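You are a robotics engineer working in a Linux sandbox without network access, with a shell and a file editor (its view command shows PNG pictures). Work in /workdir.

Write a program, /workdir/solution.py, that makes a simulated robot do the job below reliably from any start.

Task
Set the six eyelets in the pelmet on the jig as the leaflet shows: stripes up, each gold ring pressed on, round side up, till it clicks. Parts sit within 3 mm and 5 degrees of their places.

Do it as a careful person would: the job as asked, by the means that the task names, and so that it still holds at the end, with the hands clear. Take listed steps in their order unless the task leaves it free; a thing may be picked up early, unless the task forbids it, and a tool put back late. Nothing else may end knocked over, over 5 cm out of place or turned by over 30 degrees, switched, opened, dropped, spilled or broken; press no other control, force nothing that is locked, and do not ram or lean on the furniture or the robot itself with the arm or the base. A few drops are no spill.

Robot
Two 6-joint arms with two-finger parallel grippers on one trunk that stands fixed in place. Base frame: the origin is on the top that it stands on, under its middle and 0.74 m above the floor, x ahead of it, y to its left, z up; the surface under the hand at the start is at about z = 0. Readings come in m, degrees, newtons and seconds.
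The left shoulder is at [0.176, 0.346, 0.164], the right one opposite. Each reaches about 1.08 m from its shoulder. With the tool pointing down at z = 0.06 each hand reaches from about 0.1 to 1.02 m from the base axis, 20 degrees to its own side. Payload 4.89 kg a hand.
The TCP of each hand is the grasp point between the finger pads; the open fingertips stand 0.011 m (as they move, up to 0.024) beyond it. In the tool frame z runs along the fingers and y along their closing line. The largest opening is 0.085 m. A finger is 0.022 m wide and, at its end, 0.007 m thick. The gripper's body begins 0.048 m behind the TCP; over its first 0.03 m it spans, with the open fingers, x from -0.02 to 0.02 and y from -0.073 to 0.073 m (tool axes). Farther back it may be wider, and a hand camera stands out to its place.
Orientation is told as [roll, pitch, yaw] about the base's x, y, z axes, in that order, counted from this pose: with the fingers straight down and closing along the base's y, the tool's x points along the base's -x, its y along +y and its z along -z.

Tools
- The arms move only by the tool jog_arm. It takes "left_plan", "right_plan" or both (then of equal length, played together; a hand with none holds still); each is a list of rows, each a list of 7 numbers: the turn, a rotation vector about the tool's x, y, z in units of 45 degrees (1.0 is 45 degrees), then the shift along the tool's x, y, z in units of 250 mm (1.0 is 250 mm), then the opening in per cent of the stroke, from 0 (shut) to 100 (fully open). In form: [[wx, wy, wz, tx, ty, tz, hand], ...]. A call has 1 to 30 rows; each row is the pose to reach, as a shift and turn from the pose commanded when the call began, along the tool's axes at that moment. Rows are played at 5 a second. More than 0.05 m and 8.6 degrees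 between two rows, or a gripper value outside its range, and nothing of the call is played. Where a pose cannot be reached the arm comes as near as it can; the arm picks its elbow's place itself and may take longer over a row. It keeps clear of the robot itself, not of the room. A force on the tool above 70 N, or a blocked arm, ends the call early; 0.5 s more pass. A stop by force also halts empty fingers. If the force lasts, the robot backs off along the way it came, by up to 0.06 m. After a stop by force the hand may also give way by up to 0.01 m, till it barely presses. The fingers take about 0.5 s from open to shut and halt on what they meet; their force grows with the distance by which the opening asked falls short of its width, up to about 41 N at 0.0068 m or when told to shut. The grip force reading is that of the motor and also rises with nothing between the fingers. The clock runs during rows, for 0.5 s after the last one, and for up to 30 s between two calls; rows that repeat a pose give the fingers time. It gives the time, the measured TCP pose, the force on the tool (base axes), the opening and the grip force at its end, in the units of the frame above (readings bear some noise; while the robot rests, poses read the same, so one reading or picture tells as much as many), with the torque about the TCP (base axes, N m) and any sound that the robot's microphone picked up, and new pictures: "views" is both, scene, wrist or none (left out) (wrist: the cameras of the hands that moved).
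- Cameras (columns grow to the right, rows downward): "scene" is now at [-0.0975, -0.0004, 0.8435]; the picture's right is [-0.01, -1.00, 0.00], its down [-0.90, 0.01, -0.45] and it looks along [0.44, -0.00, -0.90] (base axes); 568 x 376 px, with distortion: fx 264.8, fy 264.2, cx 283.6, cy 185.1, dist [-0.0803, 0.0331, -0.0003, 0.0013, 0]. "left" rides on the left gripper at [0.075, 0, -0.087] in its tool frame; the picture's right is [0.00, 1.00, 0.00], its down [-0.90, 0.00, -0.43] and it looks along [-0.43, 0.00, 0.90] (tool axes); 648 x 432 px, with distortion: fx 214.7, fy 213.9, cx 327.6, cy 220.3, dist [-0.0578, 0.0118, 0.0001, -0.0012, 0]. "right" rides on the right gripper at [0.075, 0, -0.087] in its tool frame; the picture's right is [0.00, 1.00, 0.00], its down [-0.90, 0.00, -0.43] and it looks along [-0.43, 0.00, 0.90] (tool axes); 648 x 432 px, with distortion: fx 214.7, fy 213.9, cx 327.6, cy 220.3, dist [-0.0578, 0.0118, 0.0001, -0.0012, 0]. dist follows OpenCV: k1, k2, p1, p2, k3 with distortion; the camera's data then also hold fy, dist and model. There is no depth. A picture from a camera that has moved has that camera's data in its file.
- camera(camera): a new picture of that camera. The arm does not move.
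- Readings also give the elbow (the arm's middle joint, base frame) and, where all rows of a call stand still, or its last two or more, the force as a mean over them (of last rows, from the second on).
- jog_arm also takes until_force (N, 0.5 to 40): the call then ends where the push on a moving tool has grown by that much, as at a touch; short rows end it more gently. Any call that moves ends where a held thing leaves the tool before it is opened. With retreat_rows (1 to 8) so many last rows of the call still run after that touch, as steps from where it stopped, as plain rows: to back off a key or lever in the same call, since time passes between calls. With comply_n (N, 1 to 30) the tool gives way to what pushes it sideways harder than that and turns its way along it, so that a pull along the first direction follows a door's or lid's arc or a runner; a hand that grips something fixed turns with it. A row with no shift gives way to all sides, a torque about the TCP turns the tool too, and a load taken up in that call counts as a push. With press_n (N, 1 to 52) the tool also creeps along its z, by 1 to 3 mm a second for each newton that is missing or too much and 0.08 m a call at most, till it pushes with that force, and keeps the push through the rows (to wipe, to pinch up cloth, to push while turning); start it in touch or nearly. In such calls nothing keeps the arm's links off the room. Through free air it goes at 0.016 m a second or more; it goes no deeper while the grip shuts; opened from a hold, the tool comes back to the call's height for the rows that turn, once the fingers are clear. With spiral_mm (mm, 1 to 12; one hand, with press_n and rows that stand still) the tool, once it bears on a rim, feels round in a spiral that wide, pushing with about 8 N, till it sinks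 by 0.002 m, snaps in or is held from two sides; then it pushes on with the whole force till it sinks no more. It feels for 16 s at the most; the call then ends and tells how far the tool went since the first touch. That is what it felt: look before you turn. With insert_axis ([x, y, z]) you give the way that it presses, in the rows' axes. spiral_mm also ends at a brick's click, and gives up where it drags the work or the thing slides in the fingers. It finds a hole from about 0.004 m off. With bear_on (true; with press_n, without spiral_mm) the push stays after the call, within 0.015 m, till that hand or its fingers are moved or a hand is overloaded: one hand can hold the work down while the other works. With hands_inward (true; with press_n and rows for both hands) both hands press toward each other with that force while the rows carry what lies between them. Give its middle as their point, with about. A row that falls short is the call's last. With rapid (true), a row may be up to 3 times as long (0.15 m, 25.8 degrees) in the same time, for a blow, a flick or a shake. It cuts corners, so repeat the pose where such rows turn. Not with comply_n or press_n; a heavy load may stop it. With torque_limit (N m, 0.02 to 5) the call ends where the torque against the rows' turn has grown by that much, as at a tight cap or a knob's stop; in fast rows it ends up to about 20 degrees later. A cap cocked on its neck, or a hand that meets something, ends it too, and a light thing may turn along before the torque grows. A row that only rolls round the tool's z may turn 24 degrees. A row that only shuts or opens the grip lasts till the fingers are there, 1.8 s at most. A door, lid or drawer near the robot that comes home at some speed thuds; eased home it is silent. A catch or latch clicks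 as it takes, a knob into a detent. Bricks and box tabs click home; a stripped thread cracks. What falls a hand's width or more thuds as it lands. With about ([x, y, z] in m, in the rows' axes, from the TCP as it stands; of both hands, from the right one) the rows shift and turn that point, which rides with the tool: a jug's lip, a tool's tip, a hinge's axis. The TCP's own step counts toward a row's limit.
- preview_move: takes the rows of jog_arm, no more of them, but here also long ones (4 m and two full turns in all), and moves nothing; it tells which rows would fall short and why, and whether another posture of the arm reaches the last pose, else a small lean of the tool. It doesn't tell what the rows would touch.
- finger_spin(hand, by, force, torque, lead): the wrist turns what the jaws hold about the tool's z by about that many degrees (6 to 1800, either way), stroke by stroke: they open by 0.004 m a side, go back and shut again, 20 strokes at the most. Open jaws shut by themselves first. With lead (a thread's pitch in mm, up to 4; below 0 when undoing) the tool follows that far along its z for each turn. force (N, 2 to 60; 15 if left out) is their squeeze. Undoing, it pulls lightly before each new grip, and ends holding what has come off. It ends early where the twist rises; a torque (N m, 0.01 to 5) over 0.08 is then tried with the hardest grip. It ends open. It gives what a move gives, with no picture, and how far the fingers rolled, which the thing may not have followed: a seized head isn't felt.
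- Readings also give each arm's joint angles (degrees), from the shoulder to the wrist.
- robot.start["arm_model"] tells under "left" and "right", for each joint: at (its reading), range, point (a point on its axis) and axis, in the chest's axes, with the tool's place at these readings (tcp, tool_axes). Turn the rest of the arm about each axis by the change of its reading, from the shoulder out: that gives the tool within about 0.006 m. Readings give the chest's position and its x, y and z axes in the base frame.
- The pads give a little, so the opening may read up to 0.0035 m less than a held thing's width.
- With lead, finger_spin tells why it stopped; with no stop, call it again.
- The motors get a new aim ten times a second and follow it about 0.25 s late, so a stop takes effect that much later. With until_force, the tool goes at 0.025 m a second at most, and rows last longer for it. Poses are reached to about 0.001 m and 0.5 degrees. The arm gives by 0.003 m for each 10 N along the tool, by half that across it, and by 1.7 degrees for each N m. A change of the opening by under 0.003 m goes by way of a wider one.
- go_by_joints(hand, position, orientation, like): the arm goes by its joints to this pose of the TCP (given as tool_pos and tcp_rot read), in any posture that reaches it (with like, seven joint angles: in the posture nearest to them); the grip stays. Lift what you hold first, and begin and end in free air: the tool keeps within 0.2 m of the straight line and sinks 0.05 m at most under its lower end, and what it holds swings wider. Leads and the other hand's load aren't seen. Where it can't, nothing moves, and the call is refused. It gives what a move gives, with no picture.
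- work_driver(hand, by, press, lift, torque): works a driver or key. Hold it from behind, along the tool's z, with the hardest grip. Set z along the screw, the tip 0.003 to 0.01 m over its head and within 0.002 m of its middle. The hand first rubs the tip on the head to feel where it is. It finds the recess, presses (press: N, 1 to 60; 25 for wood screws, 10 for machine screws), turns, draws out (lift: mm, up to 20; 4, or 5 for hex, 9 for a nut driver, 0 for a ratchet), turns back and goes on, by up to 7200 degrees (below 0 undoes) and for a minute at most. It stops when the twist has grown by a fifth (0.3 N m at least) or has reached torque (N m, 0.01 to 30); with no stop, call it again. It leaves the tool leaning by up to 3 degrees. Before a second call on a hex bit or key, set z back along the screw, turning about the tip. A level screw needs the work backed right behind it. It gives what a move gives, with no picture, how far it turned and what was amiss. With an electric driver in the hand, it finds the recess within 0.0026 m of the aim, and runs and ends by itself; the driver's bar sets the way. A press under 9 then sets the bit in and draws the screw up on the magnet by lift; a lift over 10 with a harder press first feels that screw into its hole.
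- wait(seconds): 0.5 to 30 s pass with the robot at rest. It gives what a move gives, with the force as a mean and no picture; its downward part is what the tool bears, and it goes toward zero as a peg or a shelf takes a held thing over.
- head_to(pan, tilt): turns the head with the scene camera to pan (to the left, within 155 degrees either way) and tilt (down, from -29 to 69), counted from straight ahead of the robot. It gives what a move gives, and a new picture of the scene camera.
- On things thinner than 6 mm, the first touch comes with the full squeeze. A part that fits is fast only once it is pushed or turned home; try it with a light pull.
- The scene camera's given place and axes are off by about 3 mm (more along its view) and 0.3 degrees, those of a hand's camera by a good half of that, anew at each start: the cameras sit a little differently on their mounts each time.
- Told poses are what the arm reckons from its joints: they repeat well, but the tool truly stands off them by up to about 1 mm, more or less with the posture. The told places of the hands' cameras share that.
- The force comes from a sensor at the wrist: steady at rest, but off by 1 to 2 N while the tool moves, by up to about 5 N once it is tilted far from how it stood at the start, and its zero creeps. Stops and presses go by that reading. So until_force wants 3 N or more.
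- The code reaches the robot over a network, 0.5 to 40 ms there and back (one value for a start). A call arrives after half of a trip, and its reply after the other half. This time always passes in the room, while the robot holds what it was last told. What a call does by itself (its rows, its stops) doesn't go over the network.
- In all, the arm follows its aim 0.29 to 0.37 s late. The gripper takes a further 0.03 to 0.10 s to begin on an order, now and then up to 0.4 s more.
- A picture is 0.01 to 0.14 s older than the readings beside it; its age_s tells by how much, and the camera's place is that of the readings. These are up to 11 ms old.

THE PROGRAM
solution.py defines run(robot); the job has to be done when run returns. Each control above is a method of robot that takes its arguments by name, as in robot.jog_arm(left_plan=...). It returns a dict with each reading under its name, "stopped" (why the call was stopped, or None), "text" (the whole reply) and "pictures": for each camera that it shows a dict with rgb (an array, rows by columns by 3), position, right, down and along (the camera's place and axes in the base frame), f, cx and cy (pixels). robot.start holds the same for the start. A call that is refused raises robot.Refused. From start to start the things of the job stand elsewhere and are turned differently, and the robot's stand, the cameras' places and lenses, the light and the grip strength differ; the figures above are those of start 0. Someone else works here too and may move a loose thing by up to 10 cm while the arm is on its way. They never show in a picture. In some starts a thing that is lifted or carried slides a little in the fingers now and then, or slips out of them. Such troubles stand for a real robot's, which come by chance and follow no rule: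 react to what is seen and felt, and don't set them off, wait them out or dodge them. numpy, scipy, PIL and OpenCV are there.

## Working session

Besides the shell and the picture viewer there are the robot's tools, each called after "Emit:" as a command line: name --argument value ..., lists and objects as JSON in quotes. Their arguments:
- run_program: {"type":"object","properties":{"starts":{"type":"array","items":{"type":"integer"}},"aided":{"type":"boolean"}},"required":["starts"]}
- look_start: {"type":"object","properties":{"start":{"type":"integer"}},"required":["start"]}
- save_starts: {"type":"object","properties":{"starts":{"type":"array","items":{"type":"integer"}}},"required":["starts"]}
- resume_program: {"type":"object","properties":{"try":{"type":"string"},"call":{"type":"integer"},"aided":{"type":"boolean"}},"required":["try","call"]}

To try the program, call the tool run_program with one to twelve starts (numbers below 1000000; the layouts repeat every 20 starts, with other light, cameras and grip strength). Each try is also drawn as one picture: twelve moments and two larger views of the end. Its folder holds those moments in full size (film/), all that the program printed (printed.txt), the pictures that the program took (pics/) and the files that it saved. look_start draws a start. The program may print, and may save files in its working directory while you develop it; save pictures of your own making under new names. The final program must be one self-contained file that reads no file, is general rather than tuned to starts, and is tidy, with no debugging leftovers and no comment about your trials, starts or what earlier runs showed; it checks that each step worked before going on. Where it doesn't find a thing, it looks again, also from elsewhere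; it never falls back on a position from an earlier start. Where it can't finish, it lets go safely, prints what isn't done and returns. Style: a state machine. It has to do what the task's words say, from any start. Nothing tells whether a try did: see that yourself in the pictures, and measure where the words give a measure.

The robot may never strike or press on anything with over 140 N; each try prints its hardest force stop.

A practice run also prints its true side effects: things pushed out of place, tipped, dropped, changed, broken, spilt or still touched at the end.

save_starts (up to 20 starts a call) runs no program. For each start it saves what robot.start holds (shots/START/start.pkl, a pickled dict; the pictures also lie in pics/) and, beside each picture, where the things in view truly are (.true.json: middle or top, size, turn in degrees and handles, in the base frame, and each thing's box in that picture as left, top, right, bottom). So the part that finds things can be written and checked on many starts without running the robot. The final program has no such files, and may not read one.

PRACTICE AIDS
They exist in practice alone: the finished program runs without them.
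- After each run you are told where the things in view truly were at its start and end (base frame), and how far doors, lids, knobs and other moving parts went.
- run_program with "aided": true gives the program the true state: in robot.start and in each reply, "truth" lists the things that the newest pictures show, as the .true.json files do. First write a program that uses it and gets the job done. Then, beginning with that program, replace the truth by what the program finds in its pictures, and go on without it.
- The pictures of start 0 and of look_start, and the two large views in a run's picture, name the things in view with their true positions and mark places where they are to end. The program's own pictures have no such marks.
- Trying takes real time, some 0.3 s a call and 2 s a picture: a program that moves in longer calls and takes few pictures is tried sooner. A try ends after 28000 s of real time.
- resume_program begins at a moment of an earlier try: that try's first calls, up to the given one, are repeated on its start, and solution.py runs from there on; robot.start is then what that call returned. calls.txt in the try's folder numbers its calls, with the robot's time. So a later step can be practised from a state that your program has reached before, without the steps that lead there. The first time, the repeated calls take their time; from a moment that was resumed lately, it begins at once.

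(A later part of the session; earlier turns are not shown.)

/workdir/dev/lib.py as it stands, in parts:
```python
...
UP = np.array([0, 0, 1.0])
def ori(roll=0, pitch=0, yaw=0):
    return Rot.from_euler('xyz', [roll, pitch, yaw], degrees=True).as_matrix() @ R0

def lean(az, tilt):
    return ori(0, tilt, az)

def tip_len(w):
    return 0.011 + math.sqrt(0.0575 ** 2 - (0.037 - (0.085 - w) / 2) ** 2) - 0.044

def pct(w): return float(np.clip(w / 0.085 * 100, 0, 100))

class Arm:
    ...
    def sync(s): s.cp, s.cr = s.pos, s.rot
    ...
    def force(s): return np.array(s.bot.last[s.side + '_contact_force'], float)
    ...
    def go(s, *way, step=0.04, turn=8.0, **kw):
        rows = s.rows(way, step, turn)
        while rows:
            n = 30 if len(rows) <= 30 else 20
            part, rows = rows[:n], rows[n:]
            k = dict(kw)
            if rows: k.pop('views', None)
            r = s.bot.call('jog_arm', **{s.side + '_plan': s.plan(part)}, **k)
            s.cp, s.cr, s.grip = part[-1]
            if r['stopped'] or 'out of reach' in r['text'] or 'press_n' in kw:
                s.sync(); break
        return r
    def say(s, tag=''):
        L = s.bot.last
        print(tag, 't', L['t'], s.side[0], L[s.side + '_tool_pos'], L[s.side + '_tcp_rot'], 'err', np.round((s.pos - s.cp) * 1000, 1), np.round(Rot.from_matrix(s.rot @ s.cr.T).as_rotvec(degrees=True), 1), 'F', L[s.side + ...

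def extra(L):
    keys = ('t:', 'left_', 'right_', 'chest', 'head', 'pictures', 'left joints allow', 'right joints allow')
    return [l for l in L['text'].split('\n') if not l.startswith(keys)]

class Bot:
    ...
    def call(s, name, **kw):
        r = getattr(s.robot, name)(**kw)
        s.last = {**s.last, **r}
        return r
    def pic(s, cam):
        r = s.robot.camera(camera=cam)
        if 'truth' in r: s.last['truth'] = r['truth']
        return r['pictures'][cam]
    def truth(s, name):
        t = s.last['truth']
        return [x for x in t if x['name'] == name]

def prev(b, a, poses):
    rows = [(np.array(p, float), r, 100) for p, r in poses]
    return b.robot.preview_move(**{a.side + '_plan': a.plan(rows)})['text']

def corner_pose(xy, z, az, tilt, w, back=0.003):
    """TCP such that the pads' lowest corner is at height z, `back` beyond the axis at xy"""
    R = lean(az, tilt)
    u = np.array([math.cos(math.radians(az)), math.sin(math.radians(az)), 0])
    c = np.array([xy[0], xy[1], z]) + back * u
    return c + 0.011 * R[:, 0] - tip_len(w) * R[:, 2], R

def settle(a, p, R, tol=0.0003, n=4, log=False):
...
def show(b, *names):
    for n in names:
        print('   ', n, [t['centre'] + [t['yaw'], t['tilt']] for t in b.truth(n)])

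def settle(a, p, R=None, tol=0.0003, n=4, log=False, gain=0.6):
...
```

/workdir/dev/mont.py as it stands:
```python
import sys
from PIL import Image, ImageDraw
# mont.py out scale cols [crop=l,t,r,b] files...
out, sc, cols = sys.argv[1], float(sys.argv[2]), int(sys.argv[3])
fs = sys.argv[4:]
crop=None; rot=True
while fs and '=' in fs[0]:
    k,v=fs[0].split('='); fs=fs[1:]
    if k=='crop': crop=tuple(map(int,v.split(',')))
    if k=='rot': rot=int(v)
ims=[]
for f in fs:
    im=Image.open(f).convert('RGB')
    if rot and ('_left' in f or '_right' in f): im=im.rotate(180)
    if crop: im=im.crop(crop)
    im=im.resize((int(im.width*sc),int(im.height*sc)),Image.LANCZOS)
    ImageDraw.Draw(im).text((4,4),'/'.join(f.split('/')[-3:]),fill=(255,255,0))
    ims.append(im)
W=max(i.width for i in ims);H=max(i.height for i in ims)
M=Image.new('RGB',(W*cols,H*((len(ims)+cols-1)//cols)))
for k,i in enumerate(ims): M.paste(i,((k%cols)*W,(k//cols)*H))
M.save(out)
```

```bash
cd /workdir && P=runs/009_start4/pics; python3 dev/mont.py v/a.png 1.0 3 $P/{091,104,105,114}_left.png $P/{116,124,125,127,129}_right.png
```

```text
(no output)
```

View /workdir/v/a.png

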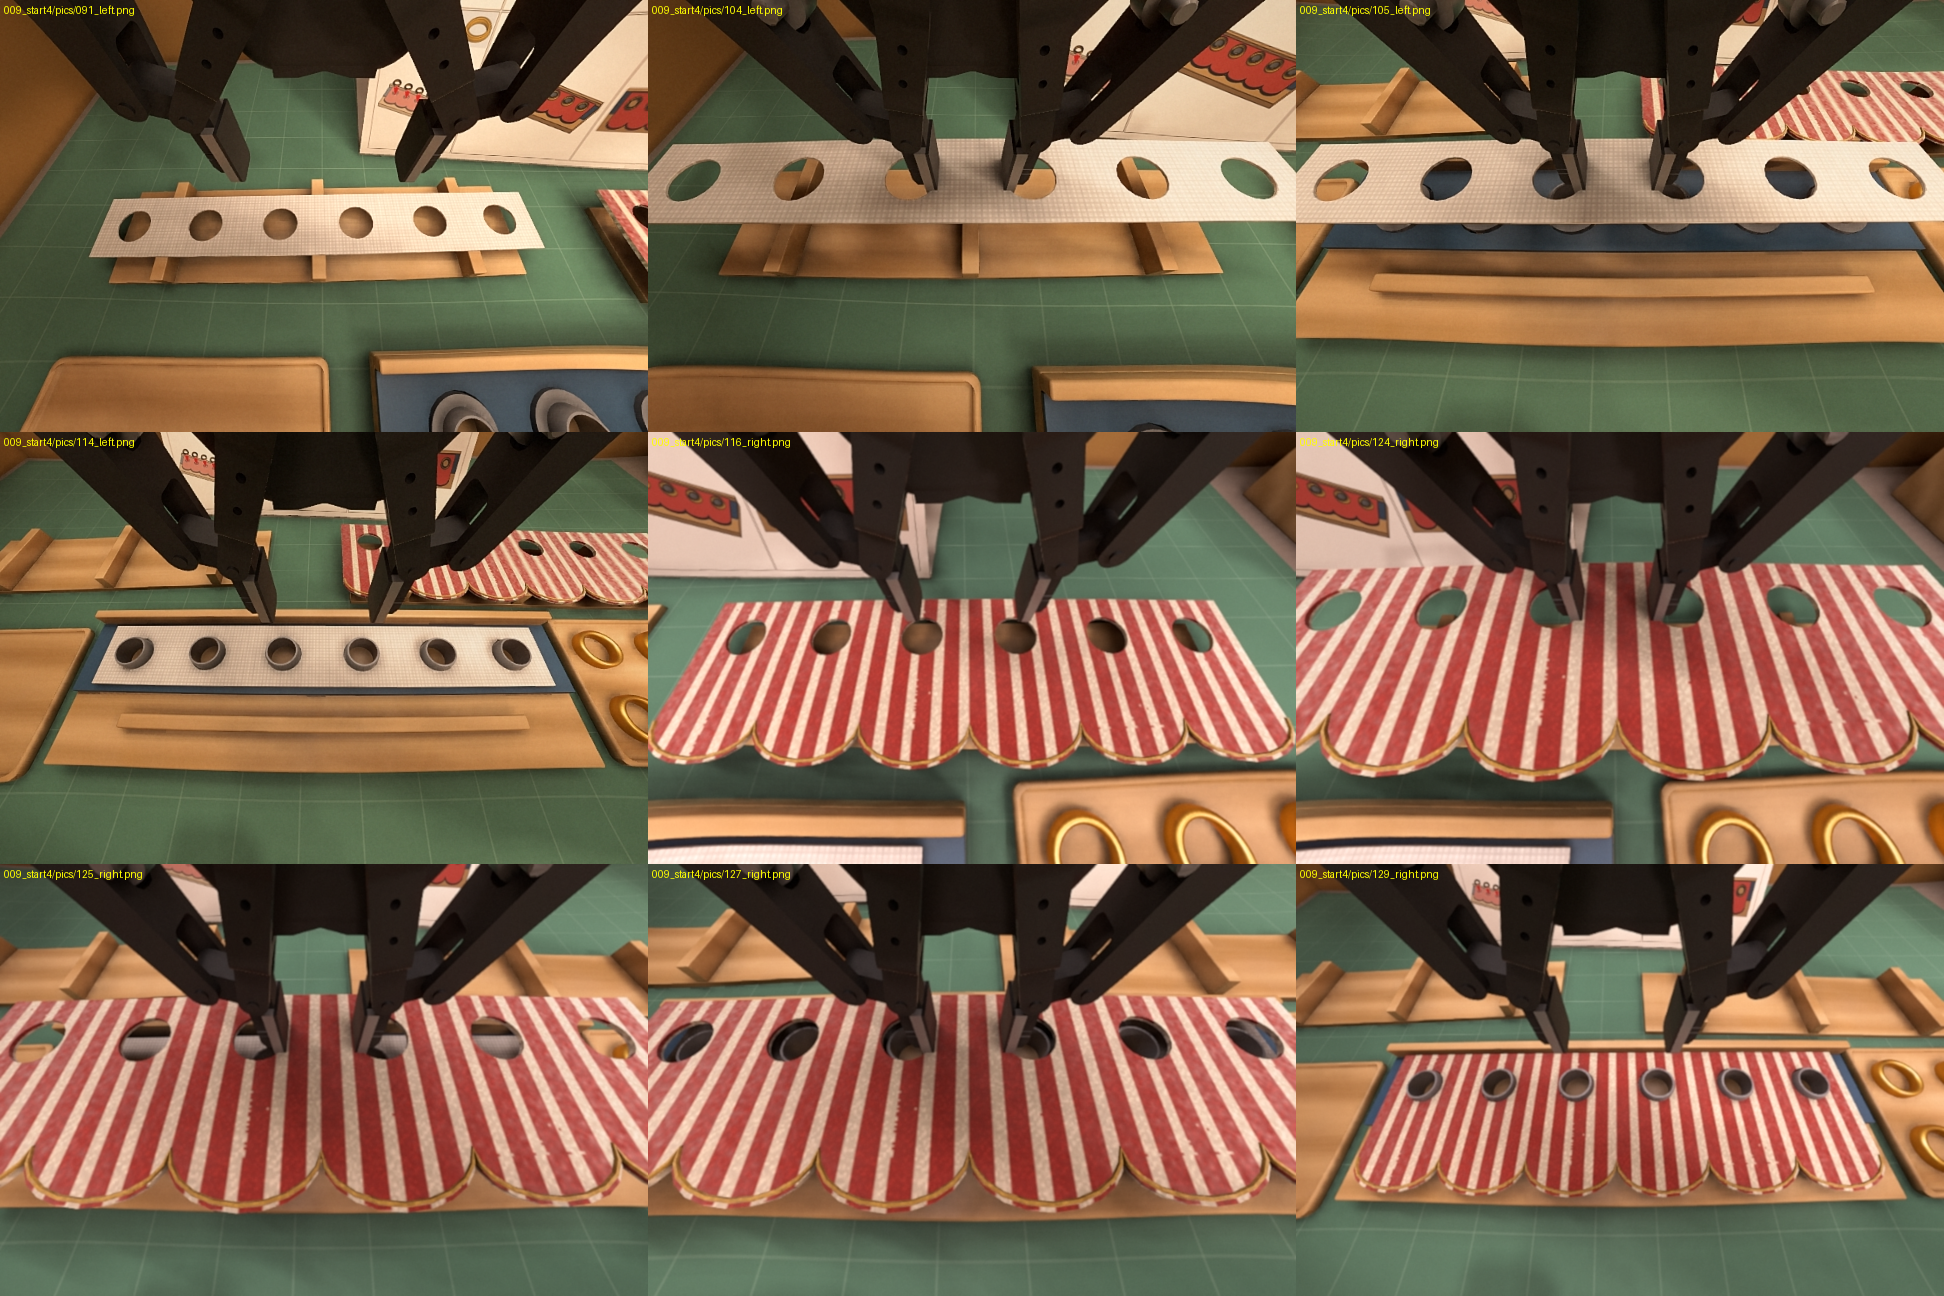

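```bash
cd /workdir/dev && tail -1 ../runs/009_start4/calls.txt; cat > e7.py <<'EOF'
def run(robot):
    b = Bot(robot); L, R = b.L, b.R
    R.go(([0.30, -0.36, 0.13], lean(10, 30), pct(0.06)), (None,), views='wrist')
    cs = sorted(b.truth('eyelet ring'), key=lambda t: (-round(t['centre'][0], 1), -t['centre'][1]))
    for k, c in enumerate(cs[:4]):
        xy = np.array(c['centre'][:2])
        az = math.degrees(math.atan2(xy[1] + 0.42, xy[0] - 0.06))
        p, Rm = corner_pose(xy, 0.0065, az, 30, 0.044, back=0.002)
        R.go((p + 0.03 * UP, Rm, pct(0.06)), (None,), views='wrist')
        R.go((p,), (None,), step=0.02); R.say('down')
        R.go((None, None, 0), (None,)); R.say('shut')
        off = Rm.T @ (p - R.pos); off[1] = 0
        R.go((p + 0.05 * UP,), step=0.02)
        q, Rq = corner_pose([0.27, 0.185 - 0.07 * k], 0.0065 - 0.005 + 0.0325, 30, 30, 0.044, back=0.002)
        q = q - Rq @ off
        R.go((q + 0.03 * UP, Rq), (None,), views='wrist')
        print([t['centre'] + [t['tilt']] for t in b.truth('eyelet ring') if t['centre'][1] > -0.2])
        R.go((q + 0.010 * UP,))
        settle(R, q + 0.010 * UP, log=True)
        if k == 3: R.go((R.cp + [0.0015, 0, 0],))
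        R.go((R.cp - 0.014 * UP,), until_force=4, step=0.003, views='wrist'); R.say('touch'); print('    vs plan', R.pos - q)
        print([t['centre'] + [t['tilt']] for t in b.truth('eyelet ring') if t['centre'][1] > -0.2])
        if k in (0, 3):
            for j in range(8):
                R.go((R.cp - 0.0015 * UP,)); R.say('push')
                print([t['centre'] + [t['tilt']] for t in b.truth('eyelet ring') if t['centre'][1] > -0.2][-1:])
                if abs(R.force[2]) > 40: break
        R.go((None, None, pct(0.06)), (None,), (R.pos + 0.04 * UP,), views='wrist')
        print([t['centre'] + [t['tilt']] for t in b.truth('eyelet ring') if t['centre'][1] > -0.2])
        if k in (1, 2):
            z = 0.042 + tip_len(0.031)
            R.go(([0.27, 0.185 - 0.07 * k, z + 0.01], ori(0, 0, 30), pct(0.031)), (None,))
            R.go((R.cp - 0.016 * UP,), until_force=4, step=0.003); R.say('touch')
            if k == 1:
                for j in range(12):
                    R.go((R.cp - 0.0015 * UP,)); R.say('push')
                    if abs(R.force[2]) > 45: break
            else:
                R.go(*[(None,)] * 8, press_n=35); R.say('press')
            R.go((R.pos + 0.04 * UP,), views='wrist')
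            print([t['centre'] + [t['tilt']] for t in b.truth('eyelet ring') if t['centre'][1] > -0.2])
EOF
cat lib.py e7.py > ../solution.py
```

```text
106 160.0 s jog_arm
```

Emit:
resume_program --try "009_start4" --call 106 --aided true

```text
start 4: the program ran to its end; ended at 278 s after 85 calls; force stops 0; side effects: none; picture: runs/010_start4/film.png
truly, at the start (base frame, m): buckram strip middle [0.421, 0.282, 0.025], turned -89.0 degrees; striped pelmet middle [0.395, -0.224, 0.026], turned -91.0 degrees; eyelet collar middle [0.196, 0.456, 0.014], turned -89.0 degrees; eyelet collar middle [0.198, 0.383, 0.014], turned -89.0 degrees; eyelet collar middle [0.2, 0.31, 0.014], turned -89.0 degrees; eyelet collar middle [0.268, 0.458, 0.014], turned -89.0 degrees; eyelet collar middle [0.27, 0.385, 0.014], turned -89.0 degrees; eyelet collar middle [0.272, 0.312, 0.014], turned -89.0 degrees; eyelet ring middle [0.214, -0.29, 0.009], turned -90.0 degrees; eyelet ring middle [0.214, -0.363, 0.009], turned -90.0 degrees; eyelet ring middle [0.214, -0.436, 0.009], turned -90.0 degrees; eyelet ring middle [0.286, -0.29, 0.009], turned -90.0 degrees; eyelet ring middle [0.286, -0.363, 0.009], turned -90.0 degrees; eyelet ring middle [0.286, -0.436, 0.009], turned -90.0 degrees; leaflet middle [0.607, 0.018, 0.133], turned -93.0 degrees; eyelet setting jig middle [0.245, 0.01, 0.019], turned -90.0 degrees
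truly, at the end (base frame, m): buckram strip middle [0.27, 0.009, 0.029], turned -90.0 degrees; striped pelmet middle [0.243, 0.01, 0.031], turned -90.0 degrees; eyelet collar middle [0.27, 0.186, 0.029], turned -133.0 degrees; eyelet collar middle [0.269, 0.116, 0.029], turned -103.0 degrees; eyelet collar middle [0.27, 0.045, 0.029], turned -80.0 degrees; eyelet collar middle [0.271, -0.025, 0.029], turned -132.0 degrees; eyelet collar middle [0.27, -0.095, 0.029], turned -109.0 degrees; eyelet collar middle [0.27, -0.165, 0.029], turned -92.0 degrees; eyelet ring middle [0.271, -0.025, 0.037], turned -100.0 degrees; eyelet ring middle [0.214, -0.363, 0.009], turned -90.0 degrees; eyelet ring middle [0.214, -0.436, 0.009], turned -90.0 degrees; eyelet ring middle [0.27, 0.186, 0.037], turned -90.0 degrees; eyelet ring middle [0.269, 0.116, 0.037], turned -74.0 degrees; eyelet ring middle [0.27, 0.045, 0.037], turned -56.0 degrees; eyelet setting jig middle [0.245, 0.01, 0.019], turned -90.0 degrees; buckram rest middle [0.421, 0.282, 0.012], turned -89.0 degrees
down t 254.7 r [0.2167, -0.2878, 0.0315] [0.1, 30.0, 40.3] err [ 0.  -0.1  0.4] [0.1 0.1 0.1] F [-1.8, 1.6, 0.0] T [-0.17, -0.19, 0.19] w 0.0597 ff 0.0
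shut t 256.8 r [0.2167, -0.2877, 0.0315] [0.1, 30.0, 40.3] err [0.  0.  0.4] [0.1 0.1 0.1] F [-2.2, 1.1, 0.5] T [-0.09, -0.27, 0.19] w 0.0436 ff 34.1
[[0.27, -0.025, 0.067, 0], [0.27, 0.186, 0.037, 0], [0.269, 0.116, 0.037, 0], [0.27, 0.045, 0.037, 0]]
  settle [[0.2, 0.5, -0.7], [0.2, 0.5, 0.7], [-0.1, -0.5, -0.5], [-0.2, -0.5, -0.5], [0.2, 0.3, 0.4]]
touch t 267.6 r [0.2743, -0.0229, 0.0595] [0.0, 30.3, 30.1] err [0. 0. 0.] [0. 0. 0.] F [-2.3, 1.1, -0.5] T [-0.06, -0.17, 0.13] w 0.0436 ff 34.1 heard: snap stopped in row 5 (right hand): the force on the tool changed by as much as was asked; the commanded pose now lies on the row's line, as far along as the tool got
    vs plan [0.0012 0.0003 0.0005]
[[0.271, -0.025, 0.037, 0], [0.27, 0.186, 0.037, 0], [0.269, 0.116, 0.037, 0], [0.27, 0.045, 0.037, 0]]
push t 268.6 r [0.2744, -0.0233, 0.0594] [0.1, 30.3, 30.2] err [ 0.1 -0.4  1.4] [0.1 0.  0. ] F [-5.3, 1.1, 3.8] T [0.0, -0.21, 0.14] w 0.0436 ff 33.5
[[0.27, 0.045, 0.037, 0]]
push t 269.5 r [0.2744, -0.0233, 0.0594] [0.0, 30.3, 30.1] err [ 0.1 -0.4  2.9] [0. 0. 0.] F [-4.0, 0.3, 7.3] T [-0.1, -0.22, 0.19] w 0.0436 ff 33.7
[[0.27, 0.045, 0.037, 0]]
push t 270.4 r [0.2745, -0.0233, 0.0594] [0.1, 30.4, 30.2] err [ 0.2 -0.4  4.4] [0.  0.1 0. ] F [-8.0, 0.5, 14.1] T [-0.04, -0.2, 0.17] w 0.0436 ff 34.0
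[[0.27, 0.045, 0.037, 0]]
push t 271.3 r [0.2745, -0.0232, 0.0594] [0.0, 30.4, 30.1] err [ 0.2 -0.3  5.9] [-0.1  0.1 -0. ] F [-5.5, -1.8, 16.8] T [-0.08, -0.1, 0.14] w 0.0436 ff 33.8
[[0.27, 0.045, 0.037, 0]]
push t 272.4 r [0.2745, -0.0232, 0.0592] [-0.1, 30.4, 30.1] err [ 0.2 -0.3  7.2] [-0.1  0.   0.1] F [-6.8, -1.6, 23.1] T [-0.28, -0.03, 0.18] w 0.0436 ff 33.6
[[0.27, 0.045, 0.037, 0]]
push t 273.4 r [0.2745, -0.023, 0.0584] [0.0, 30.3, 30.1] err [ 0.2 -0.1  7.9] [0. 0. 0.] F [-8.7, -0.6, 25.1] T [-0.13, -0.06, 0.16] w 0.0436 ff 33.3
[[0.27, 0.045, 0.037, 0]]
push t 274.3 r [0.2748, -0.0229, 0.0574] [0.0, 30.3, 30.1] err [0.5 0.  8.4] [0. 0. 0.] F [-6.8, -2.6, 25.8] T [-0.19, -0.03, 0.2] w 0.0436 ff 33.5
[[0.27, 0.045, 0.037, 0]]
push t 275.2 r [0.2748, -0.0229, 0.0574] [0.0, 30.3, 30.2] err [0.5 0.  9.9] [ 0.  -0.   0.1] F [-7.8, -3.9, 29.2] T [-0.15, -0.01, 0.2] w 0.0436 ff 33.3
[[0.27, 0.045, 0.037, 0]]
[[0.271, -0.025, 0.037, 0], [0.27, 0.186, 0.037, 0], [0.269, 0.116, 0.037, 0], [0.27, 0.045, 0.037, 0]]
```

```bash
cd /workdir && cat runs/010_start4/printed.txt | sed 's/the commanded pose now lies.*//; s/err \[[^]]*\] \[[^]]*\]//' | cut -c1-250 | head -60
```

```text
down t 165.8 r [0.29, -0.2881, 0.0324] [-0.1, 30.2, 29.9]  F [-1.5, 1.1, 0.6] T [-0.11, -0.19, 0.14] w 0.0604 ff 0.0
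shut t 167.1 r [0.29, -0.2881, 0.0323] [-0.1, 30.2, 29.9]  F [-1.5, 1.4, 0.4] T [-0.15, -0.18, 0.15] w 0.0439 ff 33.5
[[0.269, 0.185, 0.066, 0]]
  settle [[0.4, 0.0, 0.1], [0.4, 0.0, 0.0], [0.4, 0.0, 0.0], [-0.2, 0.6, 0.1], [0.2, -0.5, 0.3]]
touch t 178.0 r [0.2737, 0.1876, 0.0605] [-0.1, 30.2, 29.9]  F [-0.9, 1.4, 0.5] T [-0.13, -0.15, 0.14] w 0.0439 ff 33.9 heard: snap stopped in row 5 (right hand): the force on the tool changed by as much as was asked; 
    vs plan [-0.0001  0.0004  0.0007]
[[0.27, 0.185, 0.038, 0]]
push t 179.0 r [0.2738, 0.1876, 0.0602] [-0.2, 30.2, 29.9]  F [-1.4, 1.4, 2.2] T [-0.18, -0.17, 0.14] w 0.0439 ff 33.8
[[0.27, 0.185, 0.037, 0]]
push t 179.9 r [0.2738, 0.1877, 0.0602] [-0.3, 30.2, 29.8]  F [-2.4, 0.8, 5.9] T [-0.28, -0.16, 0.16] w 0.0439 ff 34.3
[[0.27, 0.185, 0.037, 0]]
push t 180.8 r [0.2738, 0.1877, 0.0602] [-0.3, 30.3, 29.8]  F [-2.9, -0.9, 11.5] T [-0.25, -0.12, 0.12] w 0.0439 ff 33.7
[[0.27, 0.185, 0.037, 0]]
push t 181.7 r [0.2739, 0.1877, 0.0601] [-0.3, 30.3, 29.8]  F [-2.7, -1.7, 14.1] T [-0.28, -0.01, 0.09] w 0.0439 ff 33.7
[[0.27, 0.185, 0.037, 0]]
push t 182.7 r [0.2739, 0.1878, 0.0601] [-0.3, 30.4, 29.8]  F [-3.1, -2.2, 19.3] T [-0.39, 0.09, 0.1] w 0.0439 ff 33.6
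[[0.27, 0.185, 0.037, 0]]
push t 183.6 r [0.274, 0.1878, 0.0601] [-0.2, 30.4, 29.8]  F [-4.1, -3.2, 21.7] T [-0.35, 0.07, 0.11] w 0.0439 ff 33.6
[[0.27, 0.185, 0.037, 0]]
push t 184.5 r [0.2743, 0.188, 0.0592] [-0.1, 30.5, 29.9]  F [-4.7, -3.2, 24.1] T [-0.35, 0.01, 0.16] w 0.0439 ff 34.1
[[0.27, 0.185, 0.037, 0]]
push t 185.4 r [0.2747, 0.188, 0.0579] [-0.1, 30.5, 29.9]  F [-4.8, -3.1, 24.4] T [-0.34, 0.0, 0.17] w 0.0439 ff 33.6
[[0.27, 0.185, 0.037, 0]]
[[0.27, 0.186, 0.037, 0]]
down t 192.7 r [0.2926, -0.3622, 0.0319] [-0.2, 29.8, 14.3]  F [-1.3, 1.0, 0.7] T [-0.1, -0.2, 0.11] w 0.0597 ff 0.0
shut t 194.0 r [0.2926, -0.3621, 0.032] [-0.2, 29.7, 14.3]  F [-0.8, 0.9, 0.6] T [-0.1, -0.11, 0.09] w 0.0439 ff 33.5
[[0.27, 0.186, 0.037, 0], [0.27, 0.115, 0.067, 0]]
  settle [[-0.5, -0.1, -0.9], [-0.5, -0.1, 0.1], [-0.5, -0.1, 0.0], [-0.5, 0.0, 0.1], [1.0, 0.2, 0.3]]
touch t 205.1 r [0.275, 0.118, 0.0601] [-0.1, 30.0, 30.1]  F [-1.1, 1.9, -0.1] T [-0.16, -0.32, 0.18] w 0.0439 ff 33.9 heard: snap stopped in row 5 (right hand): the force on the tool changed by as much as was asked; 
    vs plan [-0.0007 -0.0003  0.0006]
[[0.27, 0.186, 0.037, 0], [0.269, 0.115, 0.037, 0]]
[[0.27, 0.186, 0.037, 0], [0.269, 0.115, 0.037, 0]]
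touch t 210.3 r [0.2703, 0.1152, 0.0649] [0.1, 0.0, 30.2]  F [-0.9, 0.5, 2.0] T [-0.06, -0.15, 0.01] w 0.0317 ff 0.0 stopped in row 6 (right hand): the force on the tool changed by as much as was asked; 
push t 211.2 r [0.2703, 0.1152, 0.0649] [0.1, -0.1, 30.2]  F [-1.2, 0.3, 3.8] T [-0.09, -0.13, 0.01] w 0.0317 ff 0.3
push t 212.1 r [0.2703, 0.1153, 0.0649] [0.1, 0.0, 30.2]  F [-2.4, -0.8, 8.7] T [-0.16, -0.18, 0.01] w 0.0317 ff 0.3
push t 213.0 r [0.2703, 0.1153, 0.0649] [0.1, 0.0, 30.2]  F [-2.7, -1.5, 11.0] T [-0.17, -0.13, 0.0] w 0.0317 ff 0.8
push t 214.0 r [0.2702, 0.1154, 0.0648] [0.0, 0.0, 30.2]  F [-3.4, -2.7, 15.6] T [-0.19, -0.08, 0.0] w 0.032 ff 1.7
push t 215.6 r [0.2709, 0.1161, 0.0647] [0.1, -0.3, 30.2]  F [-1.2, 0.0, 17.6] T [-0.35, -0.02, 0.02] w 0.032 ff 2.8
push t 216.5 r [0.271, 0.1162, 0.0647] [0.1, -0.2, 30.2]  F [-2.6, -1.4, 21.8] T [-0.31, 0.0, 0.02] w 0.032 ff 3.6
push t 217.4 r [0.271, 0.1162, 0.0647] [0.1, -0.2, 30.2]  F [-3.2, -2.3, 24.2] T [-0.27, 0.0, 0.01] w 0.032 ff 3.2
push t 218.4 r [0.2709, 0.1163, 0.0646] [0.1, -0.2, 30.2]  F [-4.0, -2.9, 29.2] T [-0.35, 0.03, 0.01] w 0.0323 ff 4.8
push t 219.3 r [0.2709, 0.1164, 0.0646] [0.0, -0.2, 30.2]  F [-4.1, -3.2, 31.1] T [-0.44, 0.06, 0.02] w 0.0327 ff 5.1
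push t 220.9 r [0.271, 0.1163, 0.0646] [0.0, -0.2, 30.3]  F [-4.8, -5.6, 36.1] T [-0.46, 0.07, 0.01] w 0.032 ff 7.0
push t 221.8 r [0.271, 0.1163, 0.0646] [0.1, -0.2, 30.3]  F [-5.4, -5.4, 38.9] T [-0.47, 0.08, 0.01] w 0.032 ff 7.0
push t 222.8 r [0.271, 0.1165, 0.0645] [0.1, -0.2, 30.3]  F [-6.2, -6.2, 43.8] T [-0.51, 0.13, 0.0] w 0.0323 ff 8.5
[[0.27, 0.186, 0.037, 0], [0.269, 0.116, 0.037, 0]]
down t 229.0 r [0.29, -0.4357, 0.0285] [0.3, 30.0, -3.8]  F [-0.8, 1.2, 1.9] T [-0.02, -0.21, 0.04] w 0.0601 ff 0.0
shut t 231.0 r [0.29, -0.4357, 0.0298] [0.1, 29.9, -3.9]  F [-0.7, -0.5, 4.7] T [-0.02, -0.26, 0.03] w 0.0439 ff 33.6
[[0.27, 0.186, 0.037, 0], [0.269, 0.116, 0.037, 0], [0.27, 0.045, 0.065, 0]]
  settle [[-0.2, -0.5, 1.7], [-0.3, -0.5, 0.8], [0.0, 0.4, 0.0], [0.0, 0.4, 0.1], [-0.3, -0.4, 0.3]]
touch t 242.1 r [0.2738, 0.0475, 0.0578] [0.3, 30.2, 30.1]  F [-1.4, 1.9, 0.3] T [-0.18, -0.22, 0.19] w 0.0439 ff 34.0 heard: snap stopped in row 5 (right hand): the force on the tool changed by as much as was asked; 
    vs plan [0.0004 0.0005 0.0005]
[[0.27, 0.186, 0.037, 0], [0.269, 0.116, 0.037, 0], [0.27, 0.045, 0.037, 0]]
[[0.27, 0.186, 0.037, 0], [0.269, 0.116, 0.037, 0], [0.27, 0.045, 0.037, 0]]
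touch t 247.3 r [0.2694, 0.0448, 0.0649] [-0.1, 0.0, 30.1]  F [-0.8, 0.6, 1.0] T [-0.09, -0.13, 0.01] w 0.0307 ff 0.0 stopped in row 6 (right hand): the force on the tool changed by as much as was asked; 
press t 249.6 r [0.2695, 0.0454, 0.0644] [-0.2, 0.0, 30.1]  F [-9.3, -4.6, 35.1] T [-0.42, -0.03, -0.01] w 0.0323 ff 5.7
[[0.27, 0.186, 0.037, 0], [0.269, 0.116, 0.037, 0], [0.27, 0.045, 0.037, 0]]
down t 254.7 r [0.2167, -0.2878, 0.0315] [0.1, 30.0, 40.3]  F [-1.8, 1.6, 0.0] T [-0.17, -0.19, 0.19] w 0.0597 ff 0.0
shut t 256.8 r [0.2167, -0.2877, 0.0315] [0.1, 30.0, 40.3]  F [-2.2, 1.1, 0.5] T [-0.09, -0.27, 0.19] w 0.0436 ff 34.1
[[0.27, -0.025, 0.067, 0], [0.27, 0.186, 0.037, 0], [0.269, 0.116, 0.037, 0], [0.27, 0.045, 0.037, 0]]
```

```bash
cd /workdir/dev && python3 - <<'EOF'
s=open('lib.py').read()
old=s[s.index("            s.cp, s.cr, s.grip = part[-1]"):s.index("    def say(s")]
new='''            p0 = s.cp
            s.cp, s.cr, s.grip = part[-1]
            if 'measured one' in r['text'] or 'out of reach' in r['text'] or 'press_n' in kw:
                s.sync(); break
            if r['stopped']:
                d = s.cp - p0; n = np.linalg.norm(d)
                s.cp = p0 + d * ((s.pos - p0) @ d) / n ** 2 if 1e-6 < n < 0.06 else s.pos
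                break
            if np.linalg.norm(s.cp - p0) > 0.1:
                s.cp = s.cp + 0.7 * (s.pos - s.cp)
                s.cr = Rot.from_rotvec(0.25 * Rot.from_matrix(s.rot @ s.cr.T).as_rotvec()).as_matrix() @ s.cr
        return r
'''
s=s.replace(old,new)
s=s.replace('''        s.last = {**s.last, **r}
        return r
''','''        s.last = {**s.last, **r}
        s.n = getattr(s, 'n', 0) + 1
        s.log(r)
        ex = [e for e in extra(r) if 'as much as was asked' not in e]
        if ex: print('  !! call', s.n, 't', r['t'], ex)
        return r
    def log(s, r):
        if not hasattr(s, 'rec'): s.rec = []; s.tag = ''
        if r.get('pictures'):
            s.rec.append(dict(tag=s.tag, t=s.last['t'], truth=r.get('truth'), pics={k: dict(v) for k, v in r['pictures'].items()}, read={k: v for k, v in s.last.items() if k.startswith(('left_', 'right_'))}))
    def save(s):
        for r in s.rec:
            for p in r['pics'].values(): p['rgb'] = cv2.imencode('.png', p['rgb'])[1]
        pickle.dump(s.rec, open('rec.pkl', 'wb'))
''')
open('lib.py','w').write(s)
EOF
cat > e8.py <<'EOF'
def look(b, A, tag, *way):
    b.tag = tag
    return A.go(*way, (None,), views='wrist')
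def near(b, name, xy):
    ts = b.truth(name)
    return min(ts, key=lambda t: np.hypot(t['centre'][0] - xy[0], t['centre'][1] - xy[1])) if ts else None
def small(b, A, name, sg, k, goal):
    collar = 'collar' in name
    w, zc, back, wopen = (0.028, 0.0098, 0.003, 0.05) if collar else (0.044, 0.0015, 0.002, 0.06)
    half = 0.009 if collar else 0.004
    for attempt in range(3):
        look(b, A, name + ' survey', ([0.36, 0.36 * sg, 0.13], lean(0, 30), pct(wopen)))
        cs = [t for t in b.truth(name) if abs(t['centre'][1] - 0.01) > 0.21 or abs(t['centre'][0] - 0.27) > 0.01]
        if not cs: print('none left'); return
        c = min(cs, key=lambda t: abs(t['centre'][1]) - t['centre'][0] * 3)
        for again in range(3):
            xy = np.array(c['centre'][:2])
            az = float(np.clip(math.degrees(math.atan2(xy[1] - 0.42 * sg, xy[0] - 0.06)), -40, 40))
            z0 = c['centre'][2] - half
            p, Rm = corner_pose(xy, z0 + zc, az, 30, w, back)
            look(b, A, name + ' hover', (p + 0.03 * UP, Rm, pct(wopen)))
            c2 = near(b, name, xy)
            if np.linalg.norm(np.array(c2['centre']) - c['centre']) < 0.002: break
            print('MOVED', c, c2); c = c2
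        A.go((A.cp + (p - A.pos),), step=0.01, until_force=5)
        A.go((None, None, 0), (None,))
        if not w - 0.003 < A.width < w + 0.004:
            A.say('MISSED'); look(b, A, name + ' missed', (None, None, pct(wopen)), (A.cp + 0.05 * UP,)); show(b, name); continue
        off = Rm.T @ (p - A.pos); off[1] = 0
        r = look(b, A, name + ' lifted', (p + 0.04 * UP,))
        t = near(b, name, xy); print(name, k, 'from', c['centre'], 'lifted', t['centre'], t['tilt'], A.width)
        if r['stopped'] or A.width < w - 0.004:
            look(b, A, name + ' lost', (A.cp + 0.03 * UP, None, pct(wopen))); show(b, name); continue
        q, Rq = corner_pose(goal, zc + (0.020 if collar else 0.033), -30 * sg, 30, w, back)
        q = q - Rq @ off
        r = look(b, A, name + ' over', (q + (0.025 if collar else 0.014) * UP, Rq))
        t = near(b, name, goal) if not r['stopped'] else None
        if r['stopped'] or A.width < w - 0.004:
            A.say('LOST'); look(b, A, name + ' lost', (A.cp + 0.03 * UP, None, pct(wopen))); show(b, name); continue
        tc = max(b.truth(name), key=lambda t: t['centre'][2])
        exp = np.array([*goal, 0]) + (A.pos - q) + (0.020 if collar else 0.033) * UP + half * UP
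        print('    in hand off', np.round((np.array(tc['centre']) - exp) * 1000, 1), tc['tilt'])
        d = np.array(tc['centre']) - exp; d[2] = 0
        if np.linalg.norm(d) > 0.0015: q = q - d
        A.go((A.cp + (q + 0.010 * UP - A.pos),))
        settle(A, q + 0.010 * UP, n=2)
        r = A.go((A.cp - 0.016 * UP,), until_force=4 if collar else 8, step=0.003); print('    vs plan', np.round((A.pos - q) * 1000, 1), 'snap' in r['text'])
        look(b, A, name + ' placed', (None, None, pct(wopen)), (None,), (A.cp + 0.035 * UP,))
        t = near(b, name, goal); print('    placed', t['centre'], t['tilt'])
        if np.hypot(*(np.array(t['centre'][:2]) - goal)) < 0.003: return
def sheet(b, A, name, sg):
    for attempt in range(3):
        look(b, A, name + ' survey', ([0.40, 0.25 * sg, 0.15], ori(), pct(0.056)))
        for again in range(3):
            t = b.truth(name)[0]
            yaw = t['yaw'] + 90
            xy = np.array(t['centre'][:2]) + (0.0278 if sg < 0 else 0) * np.array([math.cos(math.radians(yaw)), math.sin(math.radians(yaw))])
            z = t['foot_top_z'][0] - 0.004 + tip_len(0.04)
            look(b, A, name + ' hover', ([*xy, z + 0.035], ori(0, 0, yaw)))
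            t2 = b.truth(name)[0]
            if np.linalg.norm(np.array(t2['centre']) - t['centre']) < 0.002: break
            print('MOVED', t, t2)
        A.go((A.cp + ([*xy, z + 0.012] - A.pos),)); settle(A, np.array([*xy, z + 0.012]), n=2)
        A.go((A.cp - 0.012 * UP,), step=0.004, until_force=5)
        A.go((None, None, pct(0.0355)), (None,))
        r = look(b, A, name + ' lifted', (A.cp + 0.035 * UP,)); show(b, name)
        q = np.array([0.27, 0.01, 0.0385 + tip_len(0.04)])
        if not r['stopped']: r = look(b, A, name + ' over', (q + 0.015 * UP, ori()))
        show(b, name)
        if r['stopped'] or A.width < 0.0365:
            A.say('LOST'); look(b, A, name + ' lost', (A.cp + 0.06 * UP,)); show(b, name); continue
        A.go((A.cp + (q + 0.005 * UP - A.pos),)); settle(A, q + 0.005 * UP, n=2)
        b.tag = name + ' down'
        A.go((A.cp - 0.010 * UP,), step=0.004, until_force=4, views='wrist')
        look(b, A, name + ' placed', (None, None, pct(0.056)), (None,), (A.cp + 0.06 * UP,)); show(b, name)
        return
def calib(b, A, sg):
    for pos, az, tilt in (([0.33, 0.01, 0.12], 0, 30), ([0.30, 0.01 + 0.08 * sg, 0.075], -30 * sg, 30), ([0.30, 0.01 - 0.08 * sg, 0.075], -30 * sg, 30),
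                          ([0.27, 0.01, 0.09], 0, 0), ([0.27, 0.01 - 0.05 * sg, 0.09], -90 * sg, 10), ([0.27, 0.01 + 0.05 * sg, 0.09], 90 * sg, 0)):
        look(b, A, 'calib', (pos, lean(az, tilt), 100))
def run(robot):
    b = Bot(robot); L, R = b.L, b.R
    b.log(robot.start)
    try:
        R.go(([0.42, R.pos[1], R.pos[2]],), ([0.40, -0.38, 0.22],))
        L.go(([0.40, 0.35, 0.22],))
        calib(b, L, 1)
        L.go(([0.40, 0.38, 0.22], ori()))
        calib(b, R, -1)
        R.go(([0.40, -0.38, 0.22], ori()))
        for k in range(6): small(b, L, 'eyelet collar', 1, k, np.array([0.27, -0.165 + 0.07 * k]))
        sheet(b, L, 'buckram strip', 1)
        L.go(([0.40, 0.38, 0.22], ori()))
        sheet(b, R, 'striped pelmet', -1)
        for k in range(6): small(b, R, 'eyelet ring', -1, k, np.array([0.27, 0.185 - 0.07 * k]))
        look(b, R, 'final', ([0.33, 0.01, 0.12], lean(0, 30), 100))
        R.go(([0.40, -0.38, 0.22], ori()))
    finally:
        b.save()
EOF
cat lib.py e8.py > ../solution.py
```

```text
(no output)
```

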